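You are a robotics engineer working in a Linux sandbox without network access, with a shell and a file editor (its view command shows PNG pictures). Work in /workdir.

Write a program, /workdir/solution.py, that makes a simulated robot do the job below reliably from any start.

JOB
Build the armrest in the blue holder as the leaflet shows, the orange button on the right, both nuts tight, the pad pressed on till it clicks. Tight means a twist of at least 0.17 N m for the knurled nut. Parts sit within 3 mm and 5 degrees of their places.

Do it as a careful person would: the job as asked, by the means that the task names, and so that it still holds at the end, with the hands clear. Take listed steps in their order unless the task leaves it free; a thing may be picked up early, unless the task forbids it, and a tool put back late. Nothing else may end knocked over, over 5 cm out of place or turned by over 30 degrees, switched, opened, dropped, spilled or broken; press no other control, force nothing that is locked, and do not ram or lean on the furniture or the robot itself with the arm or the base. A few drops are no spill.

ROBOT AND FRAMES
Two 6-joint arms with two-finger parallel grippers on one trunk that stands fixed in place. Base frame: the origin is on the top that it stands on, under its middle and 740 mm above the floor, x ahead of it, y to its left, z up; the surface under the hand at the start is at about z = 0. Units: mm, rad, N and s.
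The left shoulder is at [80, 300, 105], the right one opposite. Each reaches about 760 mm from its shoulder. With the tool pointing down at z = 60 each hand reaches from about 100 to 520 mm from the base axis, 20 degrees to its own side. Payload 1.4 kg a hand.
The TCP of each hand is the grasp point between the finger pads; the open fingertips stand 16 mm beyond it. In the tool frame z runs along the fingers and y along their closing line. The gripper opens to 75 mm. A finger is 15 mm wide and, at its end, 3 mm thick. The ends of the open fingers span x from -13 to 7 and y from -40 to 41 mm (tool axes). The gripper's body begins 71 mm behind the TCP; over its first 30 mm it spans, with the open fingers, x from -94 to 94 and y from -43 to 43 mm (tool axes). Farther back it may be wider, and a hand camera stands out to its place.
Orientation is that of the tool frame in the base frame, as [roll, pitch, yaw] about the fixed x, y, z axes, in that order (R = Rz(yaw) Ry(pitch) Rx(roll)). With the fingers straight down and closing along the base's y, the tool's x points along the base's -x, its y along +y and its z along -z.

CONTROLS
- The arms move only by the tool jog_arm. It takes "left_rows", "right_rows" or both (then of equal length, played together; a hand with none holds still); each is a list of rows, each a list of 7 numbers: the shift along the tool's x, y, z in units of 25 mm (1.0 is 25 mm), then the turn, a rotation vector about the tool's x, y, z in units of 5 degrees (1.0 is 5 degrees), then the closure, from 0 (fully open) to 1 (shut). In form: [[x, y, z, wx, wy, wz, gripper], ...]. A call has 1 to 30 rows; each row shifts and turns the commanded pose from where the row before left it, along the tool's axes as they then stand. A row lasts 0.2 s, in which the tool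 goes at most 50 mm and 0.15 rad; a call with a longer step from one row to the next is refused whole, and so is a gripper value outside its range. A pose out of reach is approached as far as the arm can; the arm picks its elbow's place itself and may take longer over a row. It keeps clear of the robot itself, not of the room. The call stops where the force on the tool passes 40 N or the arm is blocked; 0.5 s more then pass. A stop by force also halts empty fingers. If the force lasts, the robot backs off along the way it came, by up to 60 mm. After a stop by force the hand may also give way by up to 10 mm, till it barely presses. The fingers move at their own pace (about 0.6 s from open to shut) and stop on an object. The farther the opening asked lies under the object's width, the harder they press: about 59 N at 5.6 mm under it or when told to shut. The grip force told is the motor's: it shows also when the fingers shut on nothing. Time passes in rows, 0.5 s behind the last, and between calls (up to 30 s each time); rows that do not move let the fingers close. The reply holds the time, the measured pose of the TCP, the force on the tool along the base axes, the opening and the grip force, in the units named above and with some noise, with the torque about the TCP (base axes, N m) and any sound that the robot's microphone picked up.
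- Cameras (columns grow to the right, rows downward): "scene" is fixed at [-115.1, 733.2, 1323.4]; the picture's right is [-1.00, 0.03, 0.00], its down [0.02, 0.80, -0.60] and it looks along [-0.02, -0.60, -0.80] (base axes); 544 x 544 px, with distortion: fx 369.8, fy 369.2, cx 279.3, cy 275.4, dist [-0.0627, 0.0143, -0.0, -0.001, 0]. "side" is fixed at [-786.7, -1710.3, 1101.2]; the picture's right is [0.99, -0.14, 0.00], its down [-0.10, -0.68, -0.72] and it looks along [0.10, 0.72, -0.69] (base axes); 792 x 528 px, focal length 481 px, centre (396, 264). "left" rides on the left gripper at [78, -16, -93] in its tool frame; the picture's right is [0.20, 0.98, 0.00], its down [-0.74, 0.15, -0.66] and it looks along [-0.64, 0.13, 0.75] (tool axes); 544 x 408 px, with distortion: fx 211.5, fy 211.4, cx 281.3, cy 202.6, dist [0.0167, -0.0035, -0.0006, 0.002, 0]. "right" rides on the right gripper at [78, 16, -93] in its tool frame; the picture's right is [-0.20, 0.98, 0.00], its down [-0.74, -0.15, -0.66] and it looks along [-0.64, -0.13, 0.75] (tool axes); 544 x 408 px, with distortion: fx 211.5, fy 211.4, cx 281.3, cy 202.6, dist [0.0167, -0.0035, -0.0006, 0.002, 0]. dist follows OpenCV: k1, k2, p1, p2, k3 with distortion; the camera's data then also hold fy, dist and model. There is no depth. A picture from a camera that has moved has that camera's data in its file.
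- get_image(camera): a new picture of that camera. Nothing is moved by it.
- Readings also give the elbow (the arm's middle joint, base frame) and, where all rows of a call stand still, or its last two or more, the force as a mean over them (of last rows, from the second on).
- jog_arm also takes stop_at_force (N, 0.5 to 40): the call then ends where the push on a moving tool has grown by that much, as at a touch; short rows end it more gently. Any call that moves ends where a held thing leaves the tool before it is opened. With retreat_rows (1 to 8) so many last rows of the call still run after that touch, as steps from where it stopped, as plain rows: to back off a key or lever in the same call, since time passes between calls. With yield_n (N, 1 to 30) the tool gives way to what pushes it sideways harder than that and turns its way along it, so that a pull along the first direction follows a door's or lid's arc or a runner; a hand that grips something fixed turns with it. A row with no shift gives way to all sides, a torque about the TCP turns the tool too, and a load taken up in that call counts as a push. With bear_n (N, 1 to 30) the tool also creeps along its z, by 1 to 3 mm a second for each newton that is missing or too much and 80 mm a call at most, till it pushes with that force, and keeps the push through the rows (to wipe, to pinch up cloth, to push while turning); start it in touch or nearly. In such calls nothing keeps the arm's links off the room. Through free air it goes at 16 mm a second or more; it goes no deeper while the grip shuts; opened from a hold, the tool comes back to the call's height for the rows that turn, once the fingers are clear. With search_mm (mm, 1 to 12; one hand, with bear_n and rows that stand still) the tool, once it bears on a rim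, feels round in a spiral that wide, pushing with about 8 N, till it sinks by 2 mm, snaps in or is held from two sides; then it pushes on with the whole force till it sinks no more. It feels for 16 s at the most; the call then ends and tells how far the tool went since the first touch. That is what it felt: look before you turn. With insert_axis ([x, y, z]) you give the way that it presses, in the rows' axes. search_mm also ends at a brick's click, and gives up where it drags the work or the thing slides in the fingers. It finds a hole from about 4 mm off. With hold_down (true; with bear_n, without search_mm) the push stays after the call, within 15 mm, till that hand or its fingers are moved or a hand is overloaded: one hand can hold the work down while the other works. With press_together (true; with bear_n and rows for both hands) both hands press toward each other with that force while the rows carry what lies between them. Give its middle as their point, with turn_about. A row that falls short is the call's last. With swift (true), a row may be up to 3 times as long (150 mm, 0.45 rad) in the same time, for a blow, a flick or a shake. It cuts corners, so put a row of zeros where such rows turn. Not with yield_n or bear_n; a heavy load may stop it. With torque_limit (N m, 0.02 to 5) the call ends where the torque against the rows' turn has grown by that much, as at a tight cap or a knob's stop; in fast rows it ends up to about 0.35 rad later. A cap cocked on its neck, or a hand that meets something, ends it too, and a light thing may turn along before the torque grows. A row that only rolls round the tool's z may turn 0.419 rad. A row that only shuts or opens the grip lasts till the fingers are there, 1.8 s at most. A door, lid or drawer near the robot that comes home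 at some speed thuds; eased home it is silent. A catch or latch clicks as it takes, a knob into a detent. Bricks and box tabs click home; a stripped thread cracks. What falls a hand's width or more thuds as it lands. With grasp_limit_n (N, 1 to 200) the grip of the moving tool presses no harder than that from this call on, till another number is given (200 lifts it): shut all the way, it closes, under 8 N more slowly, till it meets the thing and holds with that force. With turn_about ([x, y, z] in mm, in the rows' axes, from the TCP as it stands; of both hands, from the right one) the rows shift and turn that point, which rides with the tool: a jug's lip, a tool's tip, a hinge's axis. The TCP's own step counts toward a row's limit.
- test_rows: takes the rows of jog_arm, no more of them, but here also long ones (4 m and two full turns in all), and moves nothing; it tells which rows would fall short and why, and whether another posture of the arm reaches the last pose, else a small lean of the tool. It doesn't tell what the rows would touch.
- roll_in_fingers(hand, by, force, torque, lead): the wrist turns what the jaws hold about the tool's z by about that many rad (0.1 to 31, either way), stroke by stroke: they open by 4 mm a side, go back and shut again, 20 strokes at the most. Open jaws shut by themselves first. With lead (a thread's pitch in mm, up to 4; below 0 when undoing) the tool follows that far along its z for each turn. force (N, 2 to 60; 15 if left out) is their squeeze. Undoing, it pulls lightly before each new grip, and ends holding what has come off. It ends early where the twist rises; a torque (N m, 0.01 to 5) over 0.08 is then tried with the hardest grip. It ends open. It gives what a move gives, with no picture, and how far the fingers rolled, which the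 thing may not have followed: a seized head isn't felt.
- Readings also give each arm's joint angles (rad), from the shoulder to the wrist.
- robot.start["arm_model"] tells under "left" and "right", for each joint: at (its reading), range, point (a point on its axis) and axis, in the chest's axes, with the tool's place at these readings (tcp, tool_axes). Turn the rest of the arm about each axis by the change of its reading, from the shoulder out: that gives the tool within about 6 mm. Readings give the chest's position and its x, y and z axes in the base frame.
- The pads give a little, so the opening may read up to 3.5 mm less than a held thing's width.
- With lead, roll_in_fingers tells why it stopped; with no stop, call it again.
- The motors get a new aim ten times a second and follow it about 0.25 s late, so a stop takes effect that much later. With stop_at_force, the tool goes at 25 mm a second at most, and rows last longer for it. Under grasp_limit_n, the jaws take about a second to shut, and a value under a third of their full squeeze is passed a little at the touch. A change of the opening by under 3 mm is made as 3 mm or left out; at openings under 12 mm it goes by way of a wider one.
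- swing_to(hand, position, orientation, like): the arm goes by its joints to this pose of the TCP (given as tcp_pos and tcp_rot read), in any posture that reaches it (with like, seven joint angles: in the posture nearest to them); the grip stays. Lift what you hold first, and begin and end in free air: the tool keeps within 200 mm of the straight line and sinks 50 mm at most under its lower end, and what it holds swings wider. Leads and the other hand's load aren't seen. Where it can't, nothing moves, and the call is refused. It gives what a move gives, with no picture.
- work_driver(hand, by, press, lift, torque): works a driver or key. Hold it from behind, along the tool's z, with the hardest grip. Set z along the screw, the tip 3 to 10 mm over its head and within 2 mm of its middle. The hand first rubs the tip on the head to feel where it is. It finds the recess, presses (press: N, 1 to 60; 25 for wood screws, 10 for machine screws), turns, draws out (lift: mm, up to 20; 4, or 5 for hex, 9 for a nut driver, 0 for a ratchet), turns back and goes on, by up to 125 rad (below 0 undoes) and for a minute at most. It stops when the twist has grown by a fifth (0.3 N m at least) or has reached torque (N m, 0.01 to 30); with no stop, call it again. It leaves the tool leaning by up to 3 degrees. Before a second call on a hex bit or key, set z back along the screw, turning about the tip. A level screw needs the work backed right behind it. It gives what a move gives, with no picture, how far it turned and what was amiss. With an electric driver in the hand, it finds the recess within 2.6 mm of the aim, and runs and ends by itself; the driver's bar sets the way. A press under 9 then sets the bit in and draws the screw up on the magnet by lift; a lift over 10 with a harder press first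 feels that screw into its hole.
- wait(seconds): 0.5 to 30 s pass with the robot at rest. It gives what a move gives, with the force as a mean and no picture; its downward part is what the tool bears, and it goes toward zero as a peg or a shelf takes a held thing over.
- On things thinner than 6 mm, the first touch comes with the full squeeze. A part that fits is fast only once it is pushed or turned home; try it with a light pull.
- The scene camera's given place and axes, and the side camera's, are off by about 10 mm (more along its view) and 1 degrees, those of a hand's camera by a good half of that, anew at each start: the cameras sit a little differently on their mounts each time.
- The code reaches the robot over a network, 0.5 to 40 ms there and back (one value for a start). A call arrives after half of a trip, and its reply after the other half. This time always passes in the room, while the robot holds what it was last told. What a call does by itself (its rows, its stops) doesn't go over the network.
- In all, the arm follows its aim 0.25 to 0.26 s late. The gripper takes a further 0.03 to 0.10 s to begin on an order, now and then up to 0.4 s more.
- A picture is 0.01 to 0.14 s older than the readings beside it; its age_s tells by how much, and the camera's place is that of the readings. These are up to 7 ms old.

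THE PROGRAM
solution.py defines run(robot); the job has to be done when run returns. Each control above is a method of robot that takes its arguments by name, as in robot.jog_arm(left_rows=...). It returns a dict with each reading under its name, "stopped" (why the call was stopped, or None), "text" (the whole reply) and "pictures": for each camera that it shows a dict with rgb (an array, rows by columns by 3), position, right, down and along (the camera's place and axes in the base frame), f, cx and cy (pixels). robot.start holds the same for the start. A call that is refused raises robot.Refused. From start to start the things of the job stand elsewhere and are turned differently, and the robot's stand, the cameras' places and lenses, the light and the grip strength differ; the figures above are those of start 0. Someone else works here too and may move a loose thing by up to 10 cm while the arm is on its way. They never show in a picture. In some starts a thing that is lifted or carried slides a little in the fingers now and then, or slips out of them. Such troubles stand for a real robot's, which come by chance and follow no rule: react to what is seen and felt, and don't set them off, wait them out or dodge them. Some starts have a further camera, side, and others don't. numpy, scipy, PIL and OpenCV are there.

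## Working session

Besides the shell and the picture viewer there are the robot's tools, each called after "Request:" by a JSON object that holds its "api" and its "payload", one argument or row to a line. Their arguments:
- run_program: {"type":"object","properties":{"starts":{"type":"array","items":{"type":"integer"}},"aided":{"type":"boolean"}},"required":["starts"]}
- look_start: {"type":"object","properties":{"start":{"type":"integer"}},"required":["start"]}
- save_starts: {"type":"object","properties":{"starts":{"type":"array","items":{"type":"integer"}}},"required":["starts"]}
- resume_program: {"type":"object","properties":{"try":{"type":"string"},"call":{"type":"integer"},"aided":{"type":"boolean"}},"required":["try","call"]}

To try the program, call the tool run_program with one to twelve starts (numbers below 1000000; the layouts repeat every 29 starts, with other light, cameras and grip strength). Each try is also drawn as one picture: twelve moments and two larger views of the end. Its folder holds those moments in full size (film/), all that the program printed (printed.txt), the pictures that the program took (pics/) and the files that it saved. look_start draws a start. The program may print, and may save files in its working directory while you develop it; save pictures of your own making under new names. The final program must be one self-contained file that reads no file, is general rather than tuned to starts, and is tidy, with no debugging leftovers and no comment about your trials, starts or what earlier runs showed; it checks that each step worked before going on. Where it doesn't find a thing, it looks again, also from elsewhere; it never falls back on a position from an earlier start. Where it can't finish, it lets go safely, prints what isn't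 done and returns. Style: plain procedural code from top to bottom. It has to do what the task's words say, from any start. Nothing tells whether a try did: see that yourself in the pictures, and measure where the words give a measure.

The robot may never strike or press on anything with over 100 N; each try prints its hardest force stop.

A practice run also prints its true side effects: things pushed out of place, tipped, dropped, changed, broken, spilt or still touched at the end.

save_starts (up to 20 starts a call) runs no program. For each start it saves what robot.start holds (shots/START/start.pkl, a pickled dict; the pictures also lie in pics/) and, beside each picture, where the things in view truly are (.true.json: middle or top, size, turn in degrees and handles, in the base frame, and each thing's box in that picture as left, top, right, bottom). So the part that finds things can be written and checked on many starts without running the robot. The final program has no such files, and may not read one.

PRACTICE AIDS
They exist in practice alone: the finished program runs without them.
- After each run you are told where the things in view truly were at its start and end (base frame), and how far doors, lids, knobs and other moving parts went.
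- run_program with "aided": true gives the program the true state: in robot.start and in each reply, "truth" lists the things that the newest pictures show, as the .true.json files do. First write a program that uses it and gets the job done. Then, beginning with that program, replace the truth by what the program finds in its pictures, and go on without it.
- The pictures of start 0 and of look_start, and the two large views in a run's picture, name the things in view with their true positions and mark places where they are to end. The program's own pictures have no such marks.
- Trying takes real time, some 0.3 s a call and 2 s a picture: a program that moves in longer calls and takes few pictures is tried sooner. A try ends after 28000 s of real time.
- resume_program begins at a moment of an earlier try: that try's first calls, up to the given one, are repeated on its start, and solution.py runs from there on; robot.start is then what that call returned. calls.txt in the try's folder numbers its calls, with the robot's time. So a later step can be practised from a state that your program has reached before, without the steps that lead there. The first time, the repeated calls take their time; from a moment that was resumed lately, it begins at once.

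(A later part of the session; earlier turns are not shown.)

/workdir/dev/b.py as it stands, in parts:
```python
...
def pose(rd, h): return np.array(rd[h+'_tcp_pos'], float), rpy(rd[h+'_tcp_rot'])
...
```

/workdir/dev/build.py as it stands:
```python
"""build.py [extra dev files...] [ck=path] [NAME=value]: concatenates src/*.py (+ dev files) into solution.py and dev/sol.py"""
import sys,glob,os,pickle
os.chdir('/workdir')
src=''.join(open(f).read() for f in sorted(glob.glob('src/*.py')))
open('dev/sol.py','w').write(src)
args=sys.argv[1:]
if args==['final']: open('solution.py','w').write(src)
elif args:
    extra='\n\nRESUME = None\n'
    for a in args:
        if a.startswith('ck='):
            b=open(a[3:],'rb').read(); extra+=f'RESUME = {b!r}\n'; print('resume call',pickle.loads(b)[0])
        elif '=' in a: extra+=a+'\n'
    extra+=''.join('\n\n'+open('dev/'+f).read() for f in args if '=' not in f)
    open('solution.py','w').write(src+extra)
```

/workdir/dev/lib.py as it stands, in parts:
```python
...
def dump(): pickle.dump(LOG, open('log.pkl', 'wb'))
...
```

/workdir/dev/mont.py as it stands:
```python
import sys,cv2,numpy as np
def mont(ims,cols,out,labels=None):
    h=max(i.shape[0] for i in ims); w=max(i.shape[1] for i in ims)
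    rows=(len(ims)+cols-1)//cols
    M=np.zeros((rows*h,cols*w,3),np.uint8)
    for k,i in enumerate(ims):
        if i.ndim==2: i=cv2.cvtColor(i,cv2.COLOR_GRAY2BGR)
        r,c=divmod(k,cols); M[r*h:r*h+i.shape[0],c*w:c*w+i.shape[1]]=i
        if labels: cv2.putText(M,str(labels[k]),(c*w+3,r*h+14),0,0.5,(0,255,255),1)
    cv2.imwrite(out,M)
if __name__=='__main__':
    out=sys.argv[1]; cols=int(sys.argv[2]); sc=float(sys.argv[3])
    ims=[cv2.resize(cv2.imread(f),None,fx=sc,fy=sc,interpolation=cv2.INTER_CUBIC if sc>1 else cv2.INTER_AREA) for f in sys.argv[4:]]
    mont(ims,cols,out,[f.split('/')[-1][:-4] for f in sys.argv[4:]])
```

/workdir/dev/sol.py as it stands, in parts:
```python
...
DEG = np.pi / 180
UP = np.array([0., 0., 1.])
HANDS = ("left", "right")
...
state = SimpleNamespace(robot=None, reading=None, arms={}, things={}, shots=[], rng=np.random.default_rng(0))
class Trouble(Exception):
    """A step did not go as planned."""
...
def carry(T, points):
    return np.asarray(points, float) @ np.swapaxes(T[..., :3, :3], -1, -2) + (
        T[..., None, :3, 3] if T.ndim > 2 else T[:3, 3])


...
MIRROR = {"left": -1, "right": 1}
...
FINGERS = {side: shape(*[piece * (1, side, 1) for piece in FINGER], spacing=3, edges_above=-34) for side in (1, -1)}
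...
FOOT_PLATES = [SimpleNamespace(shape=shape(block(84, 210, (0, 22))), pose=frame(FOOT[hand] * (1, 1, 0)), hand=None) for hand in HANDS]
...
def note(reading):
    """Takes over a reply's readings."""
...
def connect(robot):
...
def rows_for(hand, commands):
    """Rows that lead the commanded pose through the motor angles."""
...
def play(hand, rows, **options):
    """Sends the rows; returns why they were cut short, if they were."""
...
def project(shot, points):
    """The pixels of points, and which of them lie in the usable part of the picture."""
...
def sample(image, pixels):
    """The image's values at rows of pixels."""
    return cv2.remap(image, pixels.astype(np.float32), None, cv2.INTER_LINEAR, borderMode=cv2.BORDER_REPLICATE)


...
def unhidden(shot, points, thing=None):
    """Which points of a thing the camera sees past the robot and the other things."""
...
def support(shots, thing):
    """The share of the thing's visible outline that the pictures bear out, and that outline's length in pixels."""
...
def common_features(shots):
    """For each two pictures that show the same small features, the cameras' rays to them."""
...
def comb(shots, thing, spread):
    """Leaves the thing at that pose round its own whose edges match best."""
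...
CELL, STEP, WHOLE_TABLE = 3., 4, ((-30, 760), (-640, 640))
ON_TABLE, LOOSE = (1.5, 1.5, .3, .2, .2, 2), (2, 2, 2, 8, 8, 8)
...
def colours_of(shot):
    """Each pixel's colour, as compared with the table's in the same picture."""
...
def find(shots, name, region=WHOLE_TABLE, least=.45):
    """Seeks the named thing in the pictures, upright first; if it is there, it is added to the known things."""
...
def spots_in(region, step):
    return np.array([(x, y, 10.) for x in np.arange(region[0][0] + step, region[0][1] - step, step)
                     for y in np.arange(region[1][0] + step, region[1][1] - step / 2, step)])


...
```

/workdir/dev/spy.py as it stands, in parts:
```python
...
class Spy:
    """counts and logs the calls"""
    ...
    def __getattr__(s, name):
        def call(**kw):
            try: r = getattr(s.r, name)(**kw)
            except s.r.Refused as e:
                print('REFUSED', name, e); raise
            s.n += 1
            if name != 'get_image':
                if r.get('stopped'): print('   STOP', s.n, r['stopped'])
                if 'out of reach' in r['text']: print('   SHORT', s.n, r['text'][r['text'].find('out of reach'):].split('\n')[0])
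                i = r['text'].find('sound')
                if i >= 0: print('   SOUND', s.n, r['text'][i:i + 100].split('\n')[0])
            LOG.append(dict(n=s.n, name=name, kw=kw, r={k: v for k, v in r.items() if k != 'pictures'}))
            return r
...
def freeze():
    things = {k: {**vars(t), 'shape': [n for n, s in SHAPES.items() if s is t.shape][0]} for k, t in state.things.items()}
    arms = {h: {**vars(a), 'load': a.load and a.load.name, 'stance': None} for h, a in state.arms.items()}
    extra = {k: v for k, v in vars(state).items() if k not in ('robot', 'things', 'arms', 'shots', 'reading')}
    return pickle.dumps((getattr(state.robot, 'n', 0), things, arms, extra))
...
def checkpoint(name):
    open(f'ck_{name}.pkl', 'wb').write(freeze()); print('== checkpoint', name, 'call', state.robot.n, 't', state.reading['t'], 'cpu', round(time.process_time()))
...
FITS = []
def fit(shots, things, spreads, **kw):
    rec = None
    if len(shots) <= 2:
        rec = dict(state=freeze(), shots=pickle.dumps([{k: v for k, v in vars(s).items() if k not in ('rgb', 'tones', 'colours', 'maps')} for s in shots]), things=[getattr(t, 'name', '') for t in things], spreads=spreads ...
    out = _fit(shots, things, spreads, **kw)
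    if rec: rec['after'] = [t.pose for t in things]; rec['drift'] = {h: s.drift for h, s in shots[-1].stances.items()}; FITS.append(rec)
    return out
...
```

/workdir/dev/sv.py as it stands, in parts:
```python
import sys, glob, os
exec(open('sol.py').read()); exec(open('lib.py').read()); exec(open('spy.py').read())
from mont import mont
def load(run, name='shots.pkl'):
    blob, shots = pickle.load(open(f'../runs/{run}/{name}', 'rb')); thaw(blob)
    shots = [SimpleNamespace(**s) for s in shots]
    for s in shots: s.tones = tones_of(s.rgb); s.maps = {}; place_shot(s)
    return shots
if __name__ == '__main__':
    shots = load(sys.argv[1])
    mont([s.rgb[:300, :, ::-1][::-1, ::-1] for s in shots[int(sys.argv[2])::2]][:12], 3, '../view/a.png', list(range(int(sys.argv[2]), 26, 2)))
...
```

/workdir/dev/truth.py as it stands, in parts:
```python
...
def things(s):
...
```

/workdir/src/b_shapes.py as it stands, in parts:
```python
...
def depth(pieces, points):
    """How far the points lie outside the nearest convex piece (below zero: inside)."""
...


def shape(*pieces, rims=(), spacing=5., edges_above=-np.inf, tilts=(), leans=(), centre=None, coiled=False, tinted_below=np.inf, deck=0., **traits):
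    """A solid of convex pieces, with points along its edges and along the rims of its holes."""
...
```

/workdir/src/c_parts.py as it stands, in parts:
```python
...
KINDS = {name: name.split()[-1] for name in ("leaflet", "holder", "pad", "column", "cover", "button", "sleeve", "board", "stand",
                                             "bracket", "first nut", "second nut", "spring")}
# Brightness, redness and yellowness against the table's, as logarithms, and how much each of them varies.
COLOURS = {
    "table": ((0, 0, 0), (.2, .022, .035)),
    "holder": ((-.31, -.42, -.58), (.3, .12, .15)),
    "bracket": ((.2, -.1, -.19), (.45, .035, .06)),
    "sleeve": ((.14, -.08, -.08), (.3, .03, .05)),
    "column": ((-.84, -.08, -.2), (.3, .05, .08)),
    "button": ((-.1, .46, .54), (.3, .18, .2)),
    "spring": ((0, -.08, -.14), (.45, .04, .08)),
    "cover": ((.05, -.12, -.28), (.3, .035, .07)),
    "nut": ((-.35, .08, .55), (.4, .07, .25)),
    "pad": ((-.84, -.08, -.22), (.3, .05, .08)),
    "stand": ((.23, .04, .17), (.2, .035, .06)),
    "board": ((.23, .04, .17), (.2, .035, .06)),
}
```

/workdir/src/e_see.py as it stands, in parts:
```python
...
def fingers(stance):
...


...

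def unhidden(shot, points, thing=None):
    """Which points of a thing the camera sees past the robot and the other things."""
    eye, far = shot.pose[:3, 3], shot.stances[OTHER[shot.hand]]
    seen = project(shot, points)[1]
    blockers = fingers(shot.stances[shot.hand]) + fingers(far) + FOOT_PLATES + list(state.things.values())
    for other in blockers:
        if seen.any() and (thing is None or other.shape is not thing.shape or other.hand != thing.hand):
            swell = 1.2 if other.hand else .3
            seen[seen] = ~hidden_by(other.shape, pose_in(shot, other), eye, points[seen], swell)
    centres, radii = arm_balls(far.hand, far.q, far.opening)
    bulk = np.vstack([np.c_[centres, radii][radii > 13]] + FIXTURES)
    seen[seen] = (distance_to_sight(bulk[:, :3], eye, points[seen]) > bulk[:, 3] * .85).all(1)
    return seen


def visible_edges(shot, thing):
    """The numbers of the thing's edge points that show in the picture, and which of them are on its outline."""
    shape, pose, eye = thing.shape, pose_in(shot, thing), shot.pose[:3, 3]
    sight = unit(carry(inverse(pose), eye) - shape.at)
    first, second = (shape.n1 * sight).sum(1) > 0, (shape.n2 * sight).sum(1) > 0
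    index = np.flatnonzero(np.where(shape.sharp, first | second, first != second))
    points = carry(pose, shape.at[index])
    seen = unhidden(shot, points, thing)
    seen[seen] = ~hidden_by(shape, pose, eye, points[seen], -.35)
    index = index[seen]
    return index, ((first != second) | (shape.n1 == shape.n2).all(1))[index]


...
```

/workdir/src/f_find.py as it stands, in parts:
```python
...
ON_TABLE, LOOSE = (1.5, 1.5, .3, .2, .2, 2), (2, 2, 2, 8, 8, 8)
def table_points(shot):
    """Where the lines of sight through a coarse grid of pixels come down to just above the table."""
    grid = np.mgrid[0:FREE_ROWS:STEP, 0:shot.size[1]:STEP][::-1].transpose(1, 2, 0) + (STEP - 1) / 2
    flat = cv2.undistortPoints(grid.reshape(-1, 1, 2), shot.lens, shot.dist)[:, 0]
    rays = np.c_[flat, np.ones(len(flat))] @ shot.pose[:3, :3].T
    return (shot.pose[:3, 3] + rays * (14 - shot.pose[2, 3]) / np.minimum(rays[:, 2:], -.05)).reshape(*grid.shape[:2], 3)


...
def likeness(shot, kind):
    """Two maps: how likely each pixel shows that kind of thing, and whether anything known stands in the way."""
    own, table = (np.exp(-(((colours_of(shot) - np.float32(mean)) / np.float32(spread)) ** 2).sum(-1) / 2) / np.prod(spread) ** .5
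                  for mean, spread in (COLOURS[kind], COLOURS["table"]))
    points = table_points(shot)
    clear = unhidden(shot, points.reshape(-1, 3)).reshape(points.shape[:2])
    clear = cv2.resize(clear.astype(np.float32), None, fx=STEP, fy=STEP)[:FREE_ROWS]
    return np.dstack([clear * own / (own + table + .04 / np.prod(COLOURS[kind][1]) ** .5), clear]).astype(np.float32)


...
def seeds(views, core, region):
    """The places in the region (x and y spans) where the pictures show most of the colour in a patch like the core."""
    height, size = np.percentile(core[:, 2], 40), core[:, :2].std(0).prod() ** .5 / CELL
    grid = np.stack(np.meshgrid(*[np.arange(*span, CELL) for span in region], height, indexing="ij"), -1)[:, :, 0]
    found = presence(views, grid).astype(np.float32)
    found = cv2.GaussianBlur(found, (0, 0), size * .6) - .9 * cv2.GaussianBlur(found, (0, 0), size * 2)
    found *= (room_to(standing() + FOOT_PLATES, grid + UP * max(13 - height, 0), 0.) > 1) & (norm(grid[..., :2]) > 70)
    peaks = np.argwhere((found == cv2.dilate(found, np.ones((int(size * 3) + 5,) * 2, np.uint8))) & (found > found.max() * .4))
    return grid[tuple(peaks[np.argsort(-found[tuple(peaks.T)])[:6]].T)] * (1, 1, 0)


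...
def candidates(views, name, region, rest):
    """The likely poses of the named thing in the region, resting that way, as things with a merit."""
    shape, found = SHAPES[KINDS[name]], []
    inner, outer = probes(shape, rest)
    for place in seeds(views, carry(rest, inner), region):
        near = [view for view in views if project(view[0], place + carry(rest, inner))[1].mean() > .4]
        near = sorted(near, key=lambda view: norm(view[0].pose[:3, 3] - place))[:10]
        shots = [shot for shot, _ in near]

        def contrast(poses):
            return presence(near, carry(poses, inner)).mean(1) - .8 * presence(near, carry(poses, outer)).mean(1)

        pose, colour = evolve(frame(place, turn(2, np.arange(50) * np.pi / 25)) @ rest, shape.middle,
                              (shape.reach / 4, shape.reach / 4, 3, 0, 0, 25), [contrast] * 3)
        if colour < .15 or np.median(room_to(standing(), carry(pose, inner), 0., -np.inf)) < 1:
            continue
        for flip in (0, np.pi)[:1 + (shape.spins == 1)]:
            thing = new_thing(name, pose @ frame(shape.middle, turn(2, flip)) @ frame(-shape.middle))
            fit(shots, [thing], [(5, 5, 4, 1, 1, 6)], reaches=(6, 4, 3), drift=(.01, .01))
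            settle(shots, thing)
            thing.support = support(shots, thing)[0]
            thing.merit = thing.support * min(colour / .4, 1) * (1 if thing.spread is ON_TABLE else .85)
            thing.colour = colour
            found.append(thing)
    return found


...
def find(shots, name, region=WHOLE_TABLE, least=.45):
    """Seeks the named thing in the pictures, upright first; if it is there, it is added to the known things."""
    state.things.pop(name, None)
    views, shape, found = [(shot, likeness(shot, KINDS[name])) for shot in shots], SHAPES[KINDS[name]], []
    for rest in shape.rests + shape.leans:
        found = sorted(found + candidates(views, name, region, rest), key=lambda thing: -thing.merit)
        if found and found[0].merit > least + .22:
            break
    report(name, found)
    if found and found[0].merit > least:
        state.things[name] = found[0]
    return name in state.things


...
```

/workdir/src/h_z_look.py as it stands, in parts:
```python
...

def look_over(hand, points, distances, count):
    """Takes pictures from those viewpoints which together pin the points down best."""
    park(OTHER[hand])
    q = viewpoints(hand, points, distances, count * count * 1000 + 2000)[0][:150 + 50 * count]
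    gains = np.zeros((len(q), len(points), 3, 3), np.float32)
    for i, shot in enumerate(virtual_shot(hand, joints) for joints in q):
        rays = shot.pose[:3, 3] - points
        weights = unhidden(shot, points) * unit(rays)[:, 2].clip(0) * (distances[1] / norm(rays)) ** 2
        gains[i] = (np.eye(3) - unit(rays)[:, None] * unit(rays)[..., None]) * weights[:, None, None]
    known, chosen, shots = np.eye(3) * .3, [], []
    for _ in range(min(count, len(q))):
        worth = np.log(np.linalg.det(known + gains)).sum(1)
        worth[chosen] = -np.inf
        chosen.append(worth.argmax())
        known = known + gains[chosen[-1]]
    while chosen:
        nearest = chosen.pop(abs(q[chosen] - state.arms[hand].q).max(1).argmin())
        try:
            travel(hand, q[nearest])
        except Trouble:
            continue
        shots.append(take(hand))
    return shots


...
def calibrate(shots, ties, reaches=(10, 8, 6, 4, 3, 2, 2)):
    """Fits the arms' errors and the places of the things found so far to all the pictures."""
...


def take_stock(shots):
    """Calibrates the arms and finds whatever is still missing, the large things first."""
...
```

```bash
cd /workdir/dev; python - <<'E'
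s=open('spy.py').read()
s=s.replace('def fit(shots, things, spreads, **kw):\n','def fit(shots, things, spreads, *a, **kw):\n    if a: kw["reaches"] = a[0]\n').replace("if len(shots) <= 2:","if len(shots) <= 2 and kw.get('drift') != (.01, .01):").replace("i = r['text'].find('sound')","i = r['text'].find('heard:')")
open('spy.py','w').write(s)
E
export OMP_NUM_THREADS=1 OPENBLAS_NUM_THREADS=1; python t.py 028_start{0,24,4} > /tmp/a.txt & python t.py 028_start{13,17,26} > /tmp/b.txt; wait; cat /tmp/a.txt /tmp/b.txt | cut -c1-230
```

```text
  holder     8  | [330  -4  18] y-1 t1 c0.40 s0.70 m0.70 | [330  -4  20] y179 t0 c0.40 s0.40 m0.40
  pad        11  | [ 424 -263   15] y93 t0 c0.69 s0.59 m0.59 | [ 424 -263   15] y93 t0 c0.68 s0.55 m0.55 | [477  86  15] y-171 t0 c0.27 s0.14 m0.09
  column     16  | [459  83  66] y110 t0 c0.48 s0.69 m0.69 | [459  83  66] y-70 t0 c0.48 s0.66 m0.66 | [ 179 -613   67] y171 t0 c0.21 s0.15 m0.08
  cover      19  | [ 324 -279   13] y-98 t0 c0.61 s0.85 m0.85 | [138  30  13] y-128 t0 c0.37 s0.36 m0.33 | [ 103 -622   13] y-2 t0 c0.30 s0.36 m0.27
  board      21  | [ 251 -233    4] y89 t0 c0.49 s0.79 m0.79 | [ 250 -233    4] y-91 t0 c0.46 s0.77 m0.77 | [364 254   4] y74 t0 c0.28 s0.13 m0.09
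  stand      24  | [371 293  15] y89 t0 c0.36 s0.60 m0.54 | [370 293  15] y-91 t0 c0.38 s0.54 m0.51 | [ 264 -275   23] y84 t0 c0.28 s0.25 m0.18
  bracket    37  | [ 138 -661   25] y-92 t90 c0.39 s0.35 m0.34 | [ 93 -28  82] y52 t0 c0.52 s0.27 m0.27 | [ 95 -27  82] y-129 t0 c0.52 s0.26 m0.26
  button     41  | [ 193 -184   19] y-126 t0 c0.42 s0.71 m0.71 | [ 161 -373   19] y-62 t0 c0.22 s0.36 m0.20
  sleeve     44  | [250 307  20] y135 t0 c0.40 s0.84 m0.84 | [ 512 -469   20] y-79 t0 c0.30 s0.24 m0.18 | [ 530 -106   20] y-104 t0 c0.31 s0.22 m0.17
  first nut  46  | [ 159 -375    6] y133 t0 c0.54 s0.86 m0.86 | [  75 -160    5] y-156 t0 c0.38 s0.78 m0.74
  second nut 49  | [  75 -160    5] y-132 t0 c0.39 s0.79 m0.76
  spring     54  | [461 -58   6] y7 t0 c0.63 s0.66 m0.66 | [461 -58   5] y87 t90 c0.61 s0.63 m0.63 | [251 -48   5] y-129 t90L c0.33 s0.61 m0.43
  holder     9  | [326 100  20] y1 t0 c0.39 s0.72 m0.71 | [326 100  21] y-179 t0 c0.39 s0.41 m0.40
  pad        11  | [ 421 -124   15] y88 t0 c0.68 s0.93 m0.93 | [ 421 -124   15] y88 t0 c0.69 s0.90 m0.90 | [543 435  15] y14 t0 c0.40 s0.18 m0.18
  column     19  | [559 460  17] y-40 t86 c0.57 s0.77 m0.77 | [559 460  17] y140 t86 c0.57 s0.72 m0.72 | [528 424  67] y-82 t0 c0.37 s0.21 m0.19
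  cover      23  | [ 288 -118   13] y-99 t0 c0.60 s0.60 m0.60 | [ 291 -118   13] y-101 t0 c0.62 s0.38 m0.38 | [ 462 -521   13] y1 t0 c0.31 s0.31 m0.24
  board      25  | [164 -45   4] y68 t0 c0.70 s0.74 m0.74 | [164 -45   4] y68 t0 c0.71 s0.74 m0.74 | [461 324   4] y112 t0 c0.39 s0.19 m0.18
  stand      28  | [457 366  15] y-63 t0 c0.46 s0.23 m0.23 | [455 365  15] y-62 t0 c0.47 s0.22 m0.22 | [191  -8  23] y-105 t0 c0.48 s0.18 m0.18
  bracket    41  | [556 -29  25] y-0 t90 c0.43 s0.39 m0.39 | [469 144  82] y-107 t0 c0.53 s0.36 m0.36 | [465 143  82] y77 t0 c0.53 s0.34 m0.34
  button     45  | [393  42  18] y120 t0 c0.41 s0.74 m0.74 | [ 103 -118   19] y111 t0 c0.26 s0.27 m0.18 | [191 -55  19] y179 t0 c0.23 s0.29 m0.17
  sleeve     52  | [ 500 -135   20] y67 t0 c0.29 s0.34 m0.25 | [200 199  12] y-22 t90 c0.29 s0.31 m0.22 | [ 508 -335   20] y80 t0 c0.32 s0.28 m0.22
  stand      55  | [158 -91  13] y70 t1L c0.46 s0.24 m0.20 | [454 371  15] y94 t0 c0.48 s0.19 m0.19 | [456 373  16] y82 t0 c0.48 s0.17 m0.17
  first nut  61  | [190 -57  12] y60 t42L c0.45 s0.82 m0.69 | [ 103 -116   12] y-134 t35L c0.50 s0.75 m0.64 | [191 -58   5] y161 t0 c0.51 s0.60 m0.60
  second nut 67  | [ 103 -116   11] y-116 t35L c0.44 s0.79 m0.68 | [ 102 -115    6] y-121 t0 c0.53 s0.59 m0.59 | [  99 -114   11] y62 t90 c0.44 s0.43 m0.43
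  spring     72  | [290 215   6] y31 t0 c0.58 s0.66 m0.66 | [290 215   5] y92 t90 c0.57 s0.52 m0.52 | [337  35   3] y34 t1L c0.31 s0.63 m0.41Traceback (most recent call last):
  File "/workdir/dev/t.py", line 8, in <module>
    A,B=np.array(pairs).transpose(1,0,2); M=cv2.estimateAffinePartial2D(A[:,:2],B[:,:2],ransacReprojThreshold=8)[0]; txt+=f'scale {norm(M[0,:2]):.4f} '
                                            ~~~~~~~~~~~~~~~~~~~~~~~~~~~^^^^^^^^^^^^^^^^^^^^^^^^^^^^^^^^^^^^^^^^^
cv2.error: OpenCV(4.12.0) /io/opencv/modules/calib3d/src/ptsetreg.cpp:1108: error: (-215:Assertion failed) count >= 0 && to.checkVector(2) == count in function 'estimateAffinePartial2D'

Traceback (most recent call last):
  File "/workdir/dev/t.py", line 8, in <module>
    A,B=np.array(pairs).transpose(1,0,2); M=cv2.estimateAffinePartial2D(A[:,:2],B[:,:2],ransacReprojThreshold=8)[0]; txt+=f'scale {norm(M[0,:2]):.4f} '
                                            ~~~~~~~~~~~~~~~~~~~~~~~~~~~^^^^^^^^^^^^^^^^^^^^^^^^^^^^^^^^^^^^^^^^^
cv2.error: OpenCV(4.12.0) /io/opencv/modules/calib3d/src/ptsetreg.cpp:1108: error: (-215:Assertion failed) count >= 0 && to.checkVector(2) == count in function 'estimateAffinePartial2D'
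```

```bash
cd /workdir; python - <<'E'
s=open('src/f_find.py').read()
s=s.replace('''            fit(shots, [thing], [(5, 5, 4, 1, 1, 6)], reaches=(6, 4, 3), drift=(.01, .01))
''','''            comb(shots[:7], thing, (2 + shape.reach / 8, 2 + shape.reach / 8, 2.5, .3, .3, 9))
            fit(shots, [thing], [(5, 5, 4, 1, 1, 6)], reaches=(4, 3), drift=(.01, .01))
''')
s=s.replace('''        for flip in (0, np.pi)''','''        if found and colour < .6 * max(thing.colour for thing in found):
            continue
        for flip in (0, np.pi)''')
s=s.replace('''* (1 if thing.spread is ON_TABLE else .85)''','''* (1 if rest[2, 2] == 1 else .85)''')
s=s.replace('''    peaks = np.argwhere''','''    peaks = np.argwhere''').replace("grid + UP * max(13 - height, 0), 0.) > 1)","grid + UP * max(13 - height, 0), 0.) > 3)")
open('src/f_find.py','w').write(s)
E
python dev/build.py; cd dev; sed -i 's/estimateAffinePartial2D(A\[:,:2\],B\[:,:2\]/estimateAffinePartial2D(A[:,:2].copy(),B[:,:2].copy()/' t.py
export OMP_NUM_THREADS=1 OPENBLAS_NUM_THREADS=1; python t.py 028_start{0,24,4} > /tmp/a.txt & python t.py 028_start{13,17,26} > /tmp/b.txt; wait; cat /tmp/a.txt /tmp/b.txt | grep -E "^028|bracket|sleeve|stand|spring|column" | cut -c1-230
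```

```text
  column     14  | [459  84  66] y110 t0 c0.55 s0.71 m0.71 | [459  83  66] y-70 t0 c0.55 s0.67 m0.67
  stand      22  | [370 293  15] y89 t0 c0.38 s0.54 m0.52 | [371 293  15] y89 t0 c0.37 s0.52 m0.47
  bracket    25  | [119   6  82] y-128 t0 c0.53 s0.67 m0.67 | [115   0  82] y52 t0 c0.53 s0.37 m0.37 | [  93 -624   82] y-2 t0 c0.32 s0.20 m0.16
  sleeve     32  | [250 307  19] y135 t0 c0.41 s0.84 m0.84 | [ 521 -379   20] y-88 t0 c0.27 s0.41 m0.27 | [ 516 -456   20] y-93 t0 c0.30 s0.32 m0.24
  spring     42  | [461 -58   6] y28 t0 c0.63 s0.66 m0.66 | [462 -58   5] y-82 t90 c0.60 s0.62 m0.52 | [250 -22   6] y-0 t90L c0.31 s0.45 m0.30
028_start0 45s scale 0.9979  lea 0.58 d3; hol 0.75; pad 0.91; col 0.79; cov 0.82; but 0.71; sle 0.83; boa 0.75 d3; sta 0.70; bra 0.68; fir 0.86; sec 0.76; spr 0.68;
  column     59  | [176 124  67] y35 t0 c0.46 s0.68 m0.68 | [176 124  67] y34 t0 c0.47 s0.67 m0.67 | [176 124  67] y-145 t0 c0.46 s0.63 m0.63
  stand      65  | [ 53 128  15] y-61 t0 c0.30 s0.67 m0.50 | [ 342 -403   11] y-57 t3L c0.30 s0.05 m0.04
  bracket    68  | [221 -33  82] y-147 t0 c0.57 s0.72 m0.72 | [221 -33  82] y33 t0 c0.57 s0.38 m0.38 | [  84 -496   82] y-47 t0 c0.35 s0.18 m0.16
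  sleeve     77  | [  26 -138   20] y-27 t0 c0.39 s0.72 m0.71 | [ 703 -294   20] y134 t0 c0.26 s0.45 m0.30 | [ 667 -256   20] y134 t0 c0.28 s0.31 m0.22
  spring     86  | [ 357 -203    6] y-176 t0 c0.67 s0.59 m0.59 | [ 357 -203    5] y-109 t90 c0.70 s0.52 m0.44 | [184 -80   6] y127 t0 c0.47 s0.37 m0.37
028_start24 43s scale 0.9984  lea 0.48 d5; hol 0.67; pad 0.85; col 0.69; cov 0.73; but 0.58 t79; sle 0.62; boa 0.65; sta 0.62; bra 0.71; fir 0.78; sec 0.73; spr 0.57;
  column     103  | [581  52  67] y58 t0 c0.52 s0.69 m0.69 | [580  52  67] y58 t0 c0.38 s0.70 m0.67 | [581  52  67] y-122 t0 c0.52 s0.65 m0.65
  stand      110  | [488  99  15] y125 t0 c0.57 s0.59 m0.59 | [488 100  15] y126 t0 c0.57 s0.59 m0.59
  bracket    124  | [206  72  83] y-67 t0 c0.59 s0.51 m0.51 | [ 608 -265   25] y175 t90 c0.40 s0.47 m0.40 | [208  66  83] y113 t0 c0.59 s0.34 m0.34
  sleeve     141  | [ 541 -575   12] y-86 t90 c0.32 s0.42 m0.28 | [ 543 -201   27] y-72 t90 c0.30 s0.31 m0.20 | [ 550 -427    3] y-103 t90L c0.28 s0.32 m0.19
  spring     153  | [443 -87   6] y118 t0 c0.62 s0.56 m0.56 | [ 348 -116    3] y-104 t1L c0.36 s0.56 m0.50 | [443 -86   5] y-93 t90 c0.61 s0.49 m0.42
028_start4 66s scale 0.9983  lea 0.56 d4; hol 0.71; pad 0.91; col 0.77; cov 0.80; but 0.71; MISSING sleeve; boa 0.64; sta 0.69; bra 0.72; fir 0.76; sec 0.57 d6; spr 0.51;
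  column     17  | [559 460  17] y-40 t86 c0.56 s0.77 m0.65 | [559 460  17] y140 t86 c0.56 s0.72 m0.61 | [524 419  67] y-39 t0 c0.34 s0.23 m0.19
  stand      26  | [439 356  15] y117 t0 c0.46 s0.61 m0.61 | [138 -83  12] y-111 t0L c0.30 s0.30 m0.23 | [190  -7  12] y-112 t0L c0.31 s0.17 m0.13
  bracket    29  | [464 138  82] y-103 t0 c0.54 s0.76 m0.76 | [463 133  82] y78 t0 c0.54 s0.40 m0.40 | [  70 -525   82] y-180 t0 c0.33 s0.24 m0.19
  sleeve     42  | [199 197  20] y154 t0 c0.31 s0.78 m0.61 | [ 510 -267   20] y90 t0 c0.26 s0.45 m0.29 | [ 512 -336   12] y96 t90 c0.28 s0.45 m0.27
  spring     57  | [290 215   6] y-75 t0 c0.57 s0.66 m0.66 | [336  35   4] y141 t1L c0.34 s0.61 m0.51 | [291 215   5] y-74 t90 c0.56 s0.54 m0.46
028_start13 60s scale 0.9970  lea 0.60 d5; hol 0.74; pad 0.90; col 0.77 t86; cov 0.80; but 0.73; sle 0.78; boa 0.77; sta 0.67; bra 0.74; fir 0.61; sec 0.78 LOOSE t36; spr 0.63;
  column     75  | [386 145  67] y-67 t0 c0.53 s0.69 m0.69 | [386 144  67] y113 t0 c0.53 s0.63 m0.63 | [383 144  67] y-64 t0 c0.40 s0.50 m0.50
  stand      82  | [367 298  15] y-90 t0 c0.35 s0.57 m0.50 | [367 298  15] y-90 t0 c0.35 s0.57 m0.49 | [ 245 -275   12] y-89 t1L c0.33 s0.34 m0.28
  bracket    86  | [ 44 114  83] y-97 t0 c0.45 s0.77 m0.77 | [ 44 116  82] y83 t0 c0.45 s0.43 m0.43 | [ 272 -628   83] y0 t0 c0.32 s0.30 m0.24
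  sleeve     100  | [ 539 -165   12] y-93 t90 c0.31 s0.39 m0.26 | [290 186  12] y32 t90 c0.33 s0.34 m0.24 | [ 530 -241   12] y78 t90 c0.26 s0.36 m0.20
  spring     108  | [ 239 -427    6] y92 t0 c0.59 s0.55 m0.55 | [ 238 -427    5] y175 t90 c0.65 s0.49 m0.41
028_start17 50s scale 0.9976  lea 0.50 d5; hol 0.69; pad 0.82; col 0.70; cov 0.62; but 0.65; MISSING sleeve; boa 0.64 d3; sta 0.65; bra 0.74; fir 0.73; sec 0.71; spr 0.52;
  column     125  | [296 336  66] y105 t0 c0.43 s0.76 m0.76 | [296 336  66] y105 t0 c0.46 s0.74 m0.74 | [296 336  66] y-75 t0 c0.43 s0.71 m0.71
  stand      131  | [408 416  15] y-111 t0 c0.39 s0.62 m0.61 | [408 416  15] y-111 t0 c0.38 s0.63 m0.60 | [255 -85  14] y-92 t6L c0.38 s0.23 m0.22
  bracket    136  | [154 451  81] y171 t0 c0.48 s0.73 m0.73 | [151 451  81] y-10 t0 c0.48 s0.43 m0.43 | [  98 -522   82] y-1 t0 c0.29 s0.24 m0.17
  sleeve     143  | [516 115  20] y-2 t0 c0.40 s0.71 m0.71 | [483 -15  20] y94 t0 c0.25 s0.15 m0.09
  spring     151  | [ 186 -199    6] y-180 t0 c0.65 s0.59 m0.59 | [  15 -281    5] y177 t90 c0.42 s0.63 m0.54 | [ 186 -200    5] y-131 t90 c0.65 s0.51 m0.43
028_start26 43s scale 1.0000  lea 0.48 d3; hol 0.72; pad 0.88; col 0.75; cov 0.81; but 0.75; sle 0.72; boa 0.73 d3; sta 0.70; bra 0.73; fir 0.82 d48; sec 0.80; spr 0.59;
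```

```bash
cd /workdir/dev; cat > t2.py <<'E'
from sv import *
C={}
for run in sys.argv[1:]:
    shots=load(run,'found.pkl')
    for n,t in state.things.items():
        if n in('wall','leaflet'): continue
        sh=t.shape; P=state.rng.uniform(sh.corners.min(0),sh.corners.max(0),(3000,3)); P=carry(t.pose,P[depth(sh.pieces,P)<-2][:200]); P=P[P[:,2]<sh.tinted_below]
        v=[]
        for s in shots:
            ok=unhidden(s,P,t)
            if ok.any(): v.append(sample(colours_of(s),project(s,P[ok])[0][None])[0])
        C.setdefault(KINDS[n],[]).append(np.vstack(v))
    P=spots_in(((100,550),(-450,450)),15)*(1,1,0); v=[]
    for s in shots:
        ok=unhidden(s,P)
        if ok.any(): v.append(sample(colours_of(s),project(s,P[ok])[0][None])[0])
    C.setdefault('table',[]).append(np.vstack(v))
np.set_printoptions(precision=3)
for k,v in C.items():
    a=np.vstack(v); lo,m,hi=np.percentile(a,[10,50,90],axis=0)
    print(f'{k:8s}',(lo+hi)/2,(hi-lo)/2.56,'old',COLOURS[k],'\n      corr',np.corrcoef(a.T)[[0,0,1],[1,2,2]], ' per run', np.array([np.median(x,0) for x in v]).std(0))
E
python t2.py 028_start{0,24,4,13,17,26}
```

```text
holder   [-0.52  -0.289 -0.438] [0.277 0.032 0.038] old ((-0.31, -0.42, -0.58), (0.3, 0.12, 0.15)) 
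      corr [-0.043 -0.093  0.969]  per run [0.023 0.005 0.005]
pad      [-0.844 -0.109 -0.222] [0.219 0.012 0.018] old ((-0.84, -0.08, -0.22), (0.3, 0.05, 0.08)) 
      corr [-0.426 -0.355  0.798]  per run [0.02  0.004 0.004]
column   [-0.977 -0.079 -0.165] [0.285 0.039 0.064] old ((-0.84, -0.08, -0.2), (0.3, 0.05, 0.08)) 
      corr [-0.657 -0.615  0.943]  per run [0.166 0.021 0.031]
cover    [-0.045 -0.124 -0.245] [0.214 0.011 0.017] old ((0.05, -0.12, -0.28), (0.3, 0.035, 0.07)) 
      corr [-0.66  -0.618  0.923]  per run [0.021 0.004 0.005]
board    [0.101 0.035 0.106] [0.156 0.014 0.036] old ((0.23, 0.04, 0.17), (0.2, 0.035, 0.06)) 
      corr [-0.407 -0.23   0.877]  per run [0.021 0.002 0.008]
stand    [-0.078  0.054  0.145] [0.19  0.016 0.033] old ((0.23, 0.04, 0.17), (0.2, 0.035, 0.06)) 
      corr [-0.715 -0.534  0.891]  per run [0.07  0.01  0.022]
bracket  [ 0.142 -0.094 -0.174] [0.349 0.023 0.038] old ((0.2, -0.1, -0.19), (0.45, 0.035, 0.06)) 
      corr [-0.565 -0.617  0.982]  per run [0.165 0.002 0.005]
button   [-0.386  0.323  0.47 ] [0.393 0.06  0.14 ] old ((-0.1, 0.46, 0.54), (0.3, 0.18, 0.2)) 
      corr [-0.588 -0.5    0.95 ]  per run [0.11  0.014 0.034]
sleeve   [ 0.103 -0.075 -0.112] [0.367 0.022 0.038] old ((0.14, -0.08, -0.08), (0.3, 0.03, 0.05)) 
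      corr [-0.726 -0.792  0.957]  per run [0.107 0.002 0.01 ]
nut      [-0.488  0.105  0.58 ] [0.302 0.036 0.133] old ((-0.35, 0.08, 0.55), (0.4, 0.07, 0.25)) 
      corr [-0.844 -0.539  0.713]  per run [0.14  0.017 0.032]
spring   [-0.024 -0.076 -0.146] [0.183 0.02  0.034] old ((0, -0.08, -0.14), (0.45, 0.04, 0.08)) 
      corr [-0.337 -0.346  0.96 ]  per run [0.049 0.007 0.01 ]
table    [-0.05   0.001  0.001] [0.137 0.011 0.021] old ((0, 0, 0), (0.2, 0.022, 0.035)) 
      corr [-0.127 -0.028  0.911]  per run [0.009 0.001 0.001]
```

```bash
cd /workdir; python - <<'E'
s=open('src/c_parts.py').read()
a=s.index('COLOURS = {')
s=s[:a]+'''COLOURS = {
    "table": ((-.05, 0, 0), (.2, .017, .03)),
    "holder": ((-.52, -.29, -.44), (.35, .06, .08)),
    "bracket": ((.16, -.095, -.175), (.45, .028, .048)),
    "sleeve": ((.1, -.072, -.108), (.4, .027, .045)),
    "column": ((-.97, -.085, -.175), (.3, .045, .075)),
    "button": ((-.35, .32, .47), (.45, .09, .17)),
    "spring": ((0, -.08, -.15), (.35, .03, .055)),
    "cover": ((-.05, -.124, -.245), (.28, .02, .035)),
    "nut": ((-.42, .1, .56), (.4, .05, .18)),
    "pad": ((-.84, -.11, -.22), (.28, .03, .045)),
    "stand": ((-.05, .052, .14), (.24, .02, .042)),
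    "board": ((.1, .035, .106), (.2, .018, .042)),
}
'''
open('src/c_parts.py','w').write(s)
s=open('src/f_find.py').read()
s=s.replace('come down to just above the table','come down to the table').replace('(14 - shot.pose[2, 3])','(1 - shot.pose[2, 3])')
s=s.replace('clear = unhidden(shot, points.reshape(-1, 3)).reshape','clear = unhidden(shot, points.reshape(-1, 3), [thing for thing in state.things.values() if not thing.shape.deck]).reshape')
s=s.replace("thing.support * min(colour / .4, 1) * (1 if","thing.support * colour * (1 if")
s=s.replace('''        if found and found[0].merit > least + .22:''','''        if found and found[0].support > least + .22 and found[0].colour > .3:''').replace('if found and found[0].merit > least:','if found and found[0].support > least:')
s=s.replace("colour < .15 or","colour < .2 or")
open('src/f_find.py','w').write(s)
s=open('src/e_see.py').read()
s=s.replace('''def unhidden(shot, points, thing=None):
    """Which points of a thing the camera sees past the robot and the other things."""''','''def unhidden(shot, points, things):
    """Which points the camera sees past the robot and those things."""''')
s=s.replace('''    blockers = fingers(shot.stances[shot.hand]) + fingers(far) + FOOT_PLATES + list(state.things.values())
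    for other in blockers:
        if seen.any() and (thing is None or other.shape is not thing.shape or other.hand != thing.hand):
''','''    for other in fingers(shot.stances[shot.hand]) + fingers(far) + FOOT_PLATES + things:
        if seen.any() and other.shape is not own:
''').replace('def unhidden(shot, points, things):','def unhidden(shot, points, things, own=None):')
s=s.replace('''    seen = unhidden(shot, points, thing)
''','''    seen = unhidden(shot, points, [other for other in state.things.values() if other is not thing], shape if shape in FINGERS.values() else None)
''')
s=s.replace("shape if shape in FINGERS.values() else None)","shape)").replace("other.shape is not own:","not (other.shape is own and other.hand):")
open('src/e_see.py','w').write(s)
s=open('src/h_z_look.py').read()
s=s.replace('unhidden(shot, points) *','unhidden(shot, points, blockers) *').replace('''    gains = np.zeros''','''    blockers = [thing for thing in state.things.values() if thing is not subject]
    gains = np.zeros''').replace('def look_over(hand, points, distances, count):','def look_over(hand, points, distances, count, subject=None):')
open('src/h_z_look.py','w').write(s)
E
grep -n "unhidden" src/*.py
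python dev/build.py; cd dev; export OMP_NUM_THREADS=1 OPENBLAS_NUM_THREADS=1; python t.py 028_start{0,24,4} > /tmp/a.txt & python t.py 028_start{13,17,26} > /tmp/b.txt; wait; cat /tmp/a.txt /tmp/b.txt | grep -E "^028|sleeve|spring" | cut -c1-230
```

```text
src/e_see.py:97:def unhidden(shot, points, things, own=None):
src/e_see.py:118:    seen = unhidden(shot, points, [other for other in state.things.values() if other is not thing], shape)
src/f_find.py:35:    clear = unhidden(shot, points.reshape(-1, 3), [thing for thing in state.things.values() if not thing.shape.deck]).reshape(points.shape[:2])
src/h_z_look.py:35:        weights = unhidden(shot, points, blockers) * unit(rays)[:, 2].clip(0) * (distances[1] / norm(rays)) ** 2
  sleeve     29  | [250 307  19] y135 t0 c0.50 s0.84 m0.42
  spring     36  | [462 -58   6] y155 t0 c0.65 s0.66 m0.43 | [462 -58   5] y96 t90 c0.62 s0.62 m0.33 | [165  30   5] y135 t90 c0.38 s0.50 m0.16
028_start0 39s scale 0.9979  lea 0.58 d3; hol 0.75; pad 0.91; col 0.79; cov 0.82; but 0.72; sle 0.83; boa 0.75 d3; sta 0.70; bra 0.68; fir 0.86; sec 0.76; spr 0.68;
  sleeve     63  | [  26 -139   20] y-27 t0 c0.45 s0.72 m0.32
  spring     70  | [ 357 -203    6] y113 t0 c0.67 s0.58 m0.39 | [ 356 -202    5] y148 t90 c0.67 s0.52 m0.30 | [163 -48   6] y-8 t0 c0.38 s0.30 m0.11
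028_start24 33s scale 0.9984  lea 0.48 d5; hol 0.67; pad 0.85; col 0.69; cov 0.73; but 0.58 t79; sle 0.62; boa 0.65; sta 0.62; bra 0.71; fir 0.73; sec 0.78; spr 0.57;
  sleeve     97  | [233 288  20] y-147 t0 c0.39 s0.78 m0.30 | [-13 -54  20] y147 t0 c0.24 s0.18 m0.04
  spring     106  | [442 -87   5] y-90 t90 c0.63 s0.49 m0.26 | [246  24   5] y-71 t90 c0.46 s0.50 m0.19 | [246  25   6] y49 t0 c0.46 s0.39 m0.18
028_start4 36s scale 0.9980  lea 0.56 d4; hol 0.71; pad 0.91; col 0.77; cov 0.80; but 0.71; sle 0.75; boa 0.64; sta 0.68; bra 0.72; fir 0.76; sec 0.74 LOOSE t36; spr 0.45 t90;
  sleeve     31  | [199 197  20] y-26 t0 c0.36 s0.78 m0.28 | [ 26 -64  20] y120 t0 c0.24 s0.12 m0.03
  spring     41  | [290 215   6] y105 t0 c0.59 s0.66 m0.39 | [291 215   5] y-59 t90 c0.59 s0.57 m0.28 | [ 498 -359    5] y-165 t90 c0.44 s0.65 m0.24
028_start13 43s scale 0.9970  lea 0.60 d5; hol 0.74; pad 0.90; col 0.77 t86; cov 0.80; but 0.74; sle 0.78; boa 0.77; sta 0.67; bra 0.74; fir 0.78 LOOSE t36; sec 0.61; spr 0.63;
  sleeve     70  | [288 194  20] y-148 t0 c0.42 s0.70 m0.30 | [ 37 152  20] y-97 t0 c0.28 s0.31 m0.09 | [ 534 -160   34] y-153 t2L c0.30 s0.24 m0.07
  spring     76  | [ 239 -427    6] y-34 t0 c0.62 s0.54 m0.34 | [ 240 -428    5] y-75 t90 c0.61 s0.51 m0.26 | [57 55  6] y60 t0 c0.32 s0.33 m0.11
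028_start17 34s scale 0.9977  lea 0.50 d5; hol 0.68; pad 0.82; col 0.70; cov 0.62; but 0.65; sle 0.70; boa 0.63; sta 0.66; bra 0.74; fir 0.70; sec 0.73; spr 0.52;
  sleeve     105  | [516 114  20] y-2 t0 c0.44 s0.72 m0.32
  spring     111  | [ 186 -199    6] y-19 t0 c0.66 s0.59 m0.39 | [ 187 -199    5] y93 t90 c0.61 s0.50 m0.26 | [168 429   6] y-86 t0 c0.41 s0.18 m0.07
028_start26 35s scale 0.9999  lea 0.36 d5; hol 0.72; pad 0.88; col 0.76; cov 0.81; but 0.76; sle 0.72; boa 0.73; sta 0.70; bra 0.73; fir 0.81 d48; sec 0.80; spr 0.59;
```

```bash
cd /workdir/dev; cat x_nut.py | sed -n 1,30p; echo ......; cat x_nut3.py; grep -h "guide\|seated" ../runs/026_start0/printed.txt | tail -32 | cut -c1-150
```

```text
def stroke_spins(hand, pose, hold, opening, things):
    angles = np.arange(72) * 5 * DEG
    tools = pose @ frame(R=turn(2, -angles)) @ hold
    ok = np.isfinite(awkwardness(hand, np.array([tools, shifted(tools, UP * 25)]), opening, things))
    run = np.argmin(np.array([np.roll(ok, -i) for i in range(60)]), 0)
    return -angles[run.argmax()], (run.max() - 1) * 5 * DEG
def wrench(hand, ways):
    a = state.arms[hand]
    tq = (solve_joints(hand, a.command, as_read=True) - a.motors - lag_terms(hand, a.motors, ways) @ a.lag) * STIFFNESS
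    J = jacobian(hand, a.q, state.point); J[:3] /= 1000
    return np.linalg.solve(J.T, tq)
def twist(hand, point, angle, drop, **kw):
    a = state.arms[hand]; n = int(abs(angle) / .12) + 1
    pivot = frame(point)
    poses = np.array([nudged(pivot, np.r_[0, 0, -drop, 0, 0, angle] * (i + 1) / n) @ inverse(pivot) @ a.pose for i in range(n)])
    path = motor_angles(hand, solve_joints(hand, poses), a.way); before = a.pose
    st = drive(hand, path, free=False, **kw)
    state.point = point
    print('   twist', st, round(gap(before, a.pose)[5] / DEG, 1), 'miss', gap(poses[-1], a.pose) / (1, 1, 1, DEG, DEG, DEG), 'W', wrench(hand, np.sign(path[-1] - path[-2])), state.reading[hand + '_ft_force'], state.reading[hand + '_ft_torque'], a.opening, state.robot.n)
def run(robot):
    state.robot = Spy(robot)
    state.robot.n = thaw(RESUME); note(robot.start)
    try:
        col = state.things['column']; nut = state.things['nut2']; seat = frame((75, 0, 124))
        if not nut.hand:
            state.move = fetch(nut, shifted(col.pose @ seat, UP * 9), 15)
            checkpoint('nut_held')
        hand = state.move.hand; arm = state.arms[hand]
        start, sweep = stroke_spins(hand, col.pose @ seat, inverse(nut.pose), 32, standing())
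        print('stroke', start / DEG, sweep / DEG)
......
def run(robot):
    state.robot = Spy(robot)
    state.robot.n = thaw(RESUME); note(robot.start)
    try:
        col = state.things['column']; cover = state.things['cover']; pad = state.things['pad']
        if STAGE < 1:
            set_fingers('right', 40); glide('right', gap(state.arms['right'].pose, backed(state.arms['right'].pose, 25)))
            shots = [take(h) for h in HANDS]
            cover.pose = col.pose @ frame((0, 0, 98)); state.things['nut2'].pose = col.pose @ frame((75, 0, 124))
            fit(shots, [cover, col], [ON_SEAT, ON_SEAT])
            nut = state.things['nut']; seat = frame((-75, 0, 124))
            move = fetch(nut, shifted(col.pose @ seat, UP * 6), 17)
            guide_on(move.hand, col, seat, 11, .7, 6)
            let_go(move.hand, move.width)
            shots = [take(h) for h in HANDS]
            nut.pose = col.pose @ shifted(seat, UP * 6)
            fit(shots, [nut, col], [(2, 2, 2, 1, 1, 1), ON_SEAT])
            print('  seated', gap(col.pose @ seat, nut.pose), np.array(support(shots, nut)))
            checkpoint('nut_loose')
        if STAGE < 2:
            tighten(state.things['nut'], carry(cover.pose, (-75, 0, 26)))
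            checkpoint('nuts')
        seat = frame((0, 0, 10))
        move = state.move = fetch(pad, cover.pose @ seat, 39)
        checkpoint('pad_held')
        seat = inverse(cover.pose) @ aim_for(move.hand, cover.pose @ seat, 39)
        bring_over(move.hand, cover, seat, 27, 0)
        checkpoint('pad_over')
        enter(move.hand, cover, seat, 27, 1., 5)
        for k in range(7):
            error, point = measure(move.hand, cover, seat)
            print(state.reading[move.hand + '_ft_force'])
            glide(move.hand, np.r_[error[:2], -4.5, error[3:]], point, step=5, free=False)
        checkpoint('pad_down')
        let_go(move.hand, move.width)
        shots = [take(h) for h in HANDS]
        fit(shots, [pad, cover], [(2, 2, 5, 1, 1, 1), ON_SEAT])
        print('  seated', gap(cover.pose @ seat, pad.pose), np.array(support(shots, pad)))
        checkpoint('pad_loose')
    except Exception: traceback.print_exc(file=__import__('sys').stdout)
    finally: dump()
  guide pad [ -0.5   0.6 -40.5  -0.    0.6   0.2] [[0.95, 0.84], [0.92, 0.0]] 650
  guide pad [ -0.2   0.8 -40.3  -0.    0.6   0.2] [[0.94, 0.85], [0.91, 0.0]] 652
  guide pad [ -0.6   0.5 -28.3   1.   -0.5   0.2] [[0.97, 0.87], [0.91, 0.0]] 655
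  guide pad [  1.4  -0.4 -22.3   0.1  -1.3  -0. ] [[0.95, 0.85], [0.6, 0.0]] 658
  guide pad [  0.4   0.8 -18.8  -0.2  -0.3  -0.3] [[0.96, 0.85], [0.79, 0.0]] 661
  guide pad [ -0.3   0.4 -17.9  -0.7   0.1   0. ] [[0.98, 0.86], [0.88, 0.0]] 664
  guide pad [  0.7   0.2 -13.3   0.   -0.4   0.2] [[0.98, 0.86], [0.91, 0.0]] 667
  guide pad [  0.7  -0.1 -14.3  -0.8   0.5   0.1] [[0.98, 0.85], [0.91, 0.0]] 670
  guide pad [  0.4  -0.3 -14.3  -0.8   0.4   0.1] [[0.98, 0.85], [0.91, 0.0]] 673
  guide pad [  0.5  -0.2 -14.4  -0.8   0.5   0.1] [[0.98, 0.86], [0.91, 0.0]] 676
  seated [-0.47  0.24 12.72 -0.    0.01 -0.  ] [  0.97 615.13]
```

```bash
cd /workdir; cat >> src/h_z_look.py <<'E'


def survey():
    """Looks over the table from above, then from closer by, until all things are found."""
    spots, shots = spots_in(WHOLE_TABLE, 50), []
    for hand in HANDS:
        play(hand, rows_for(hand, [state.arms[hand].motors - (0, .4, 0, 0, 0, 0)]))
    for distances, count in (((250, 520), 13), ((200, 400), 8), ((150, 330), 10), ((150, 330), 10)):
        for hand in HANDS:
            shots += look_over(hand, spots[spots[:, 1] * MIRROR[hand] < 200], distances, count)
        take_stock(shots)
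        if all(name in state.things for name in KINDS):
            break
    else:
        raise Trouble("not found: " + ", ".join(name for name in KINDS if name not in state.things))
    holder = state.things["holder"]
    for hand in HANDS:
        shots += look_over(hand, carry(holder.pose, holder.shape.outline), (120, 240), 4, holder)
    calibrate(shots, common_features(shots), (6, 4, 3, 2, 2))
    note(state.reading)
    return shots
E
cat > dev/x_survey.py <<'E'
def save_shots(shots, name='shots.pkl'):
    pickle.dump((freeze(), [{k: v for k, v in vars(s).items() if k not in ('tones', 'maps')} for s in shots]), open(name, 'wb'))
def report(name, found): pass
ALL = []
_take2 = take
def take(hand):
    ALL.append(_take2(hand)); return ALL[-1]
def summary(shots):
    print(' '.join(f"{n[:3]} {support(shots, x)[0]:.2f}" + ('L' if x.spread is LOOSE else '') + (f' t{np.arccos(x.pose[2,2])/DEG:.0f}' if x.pose[2, 2] < .99 else '') + ';' for n, x in state.things.items() if n != 'wall'))
def run(robot):
    connect(Spy(robot))
    try:
        summary(survey())
        checkpoint('survey')
    except Exception: traceback.print_exc(file=__import__('sys').stdout)
    finally: save_shots(ALL)
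E
python dev/build.py lib.py spy.py x_survey.py; df -h . | tail -1
```

```text
/dev/vda        252G  2.7G   79G   4% /
```

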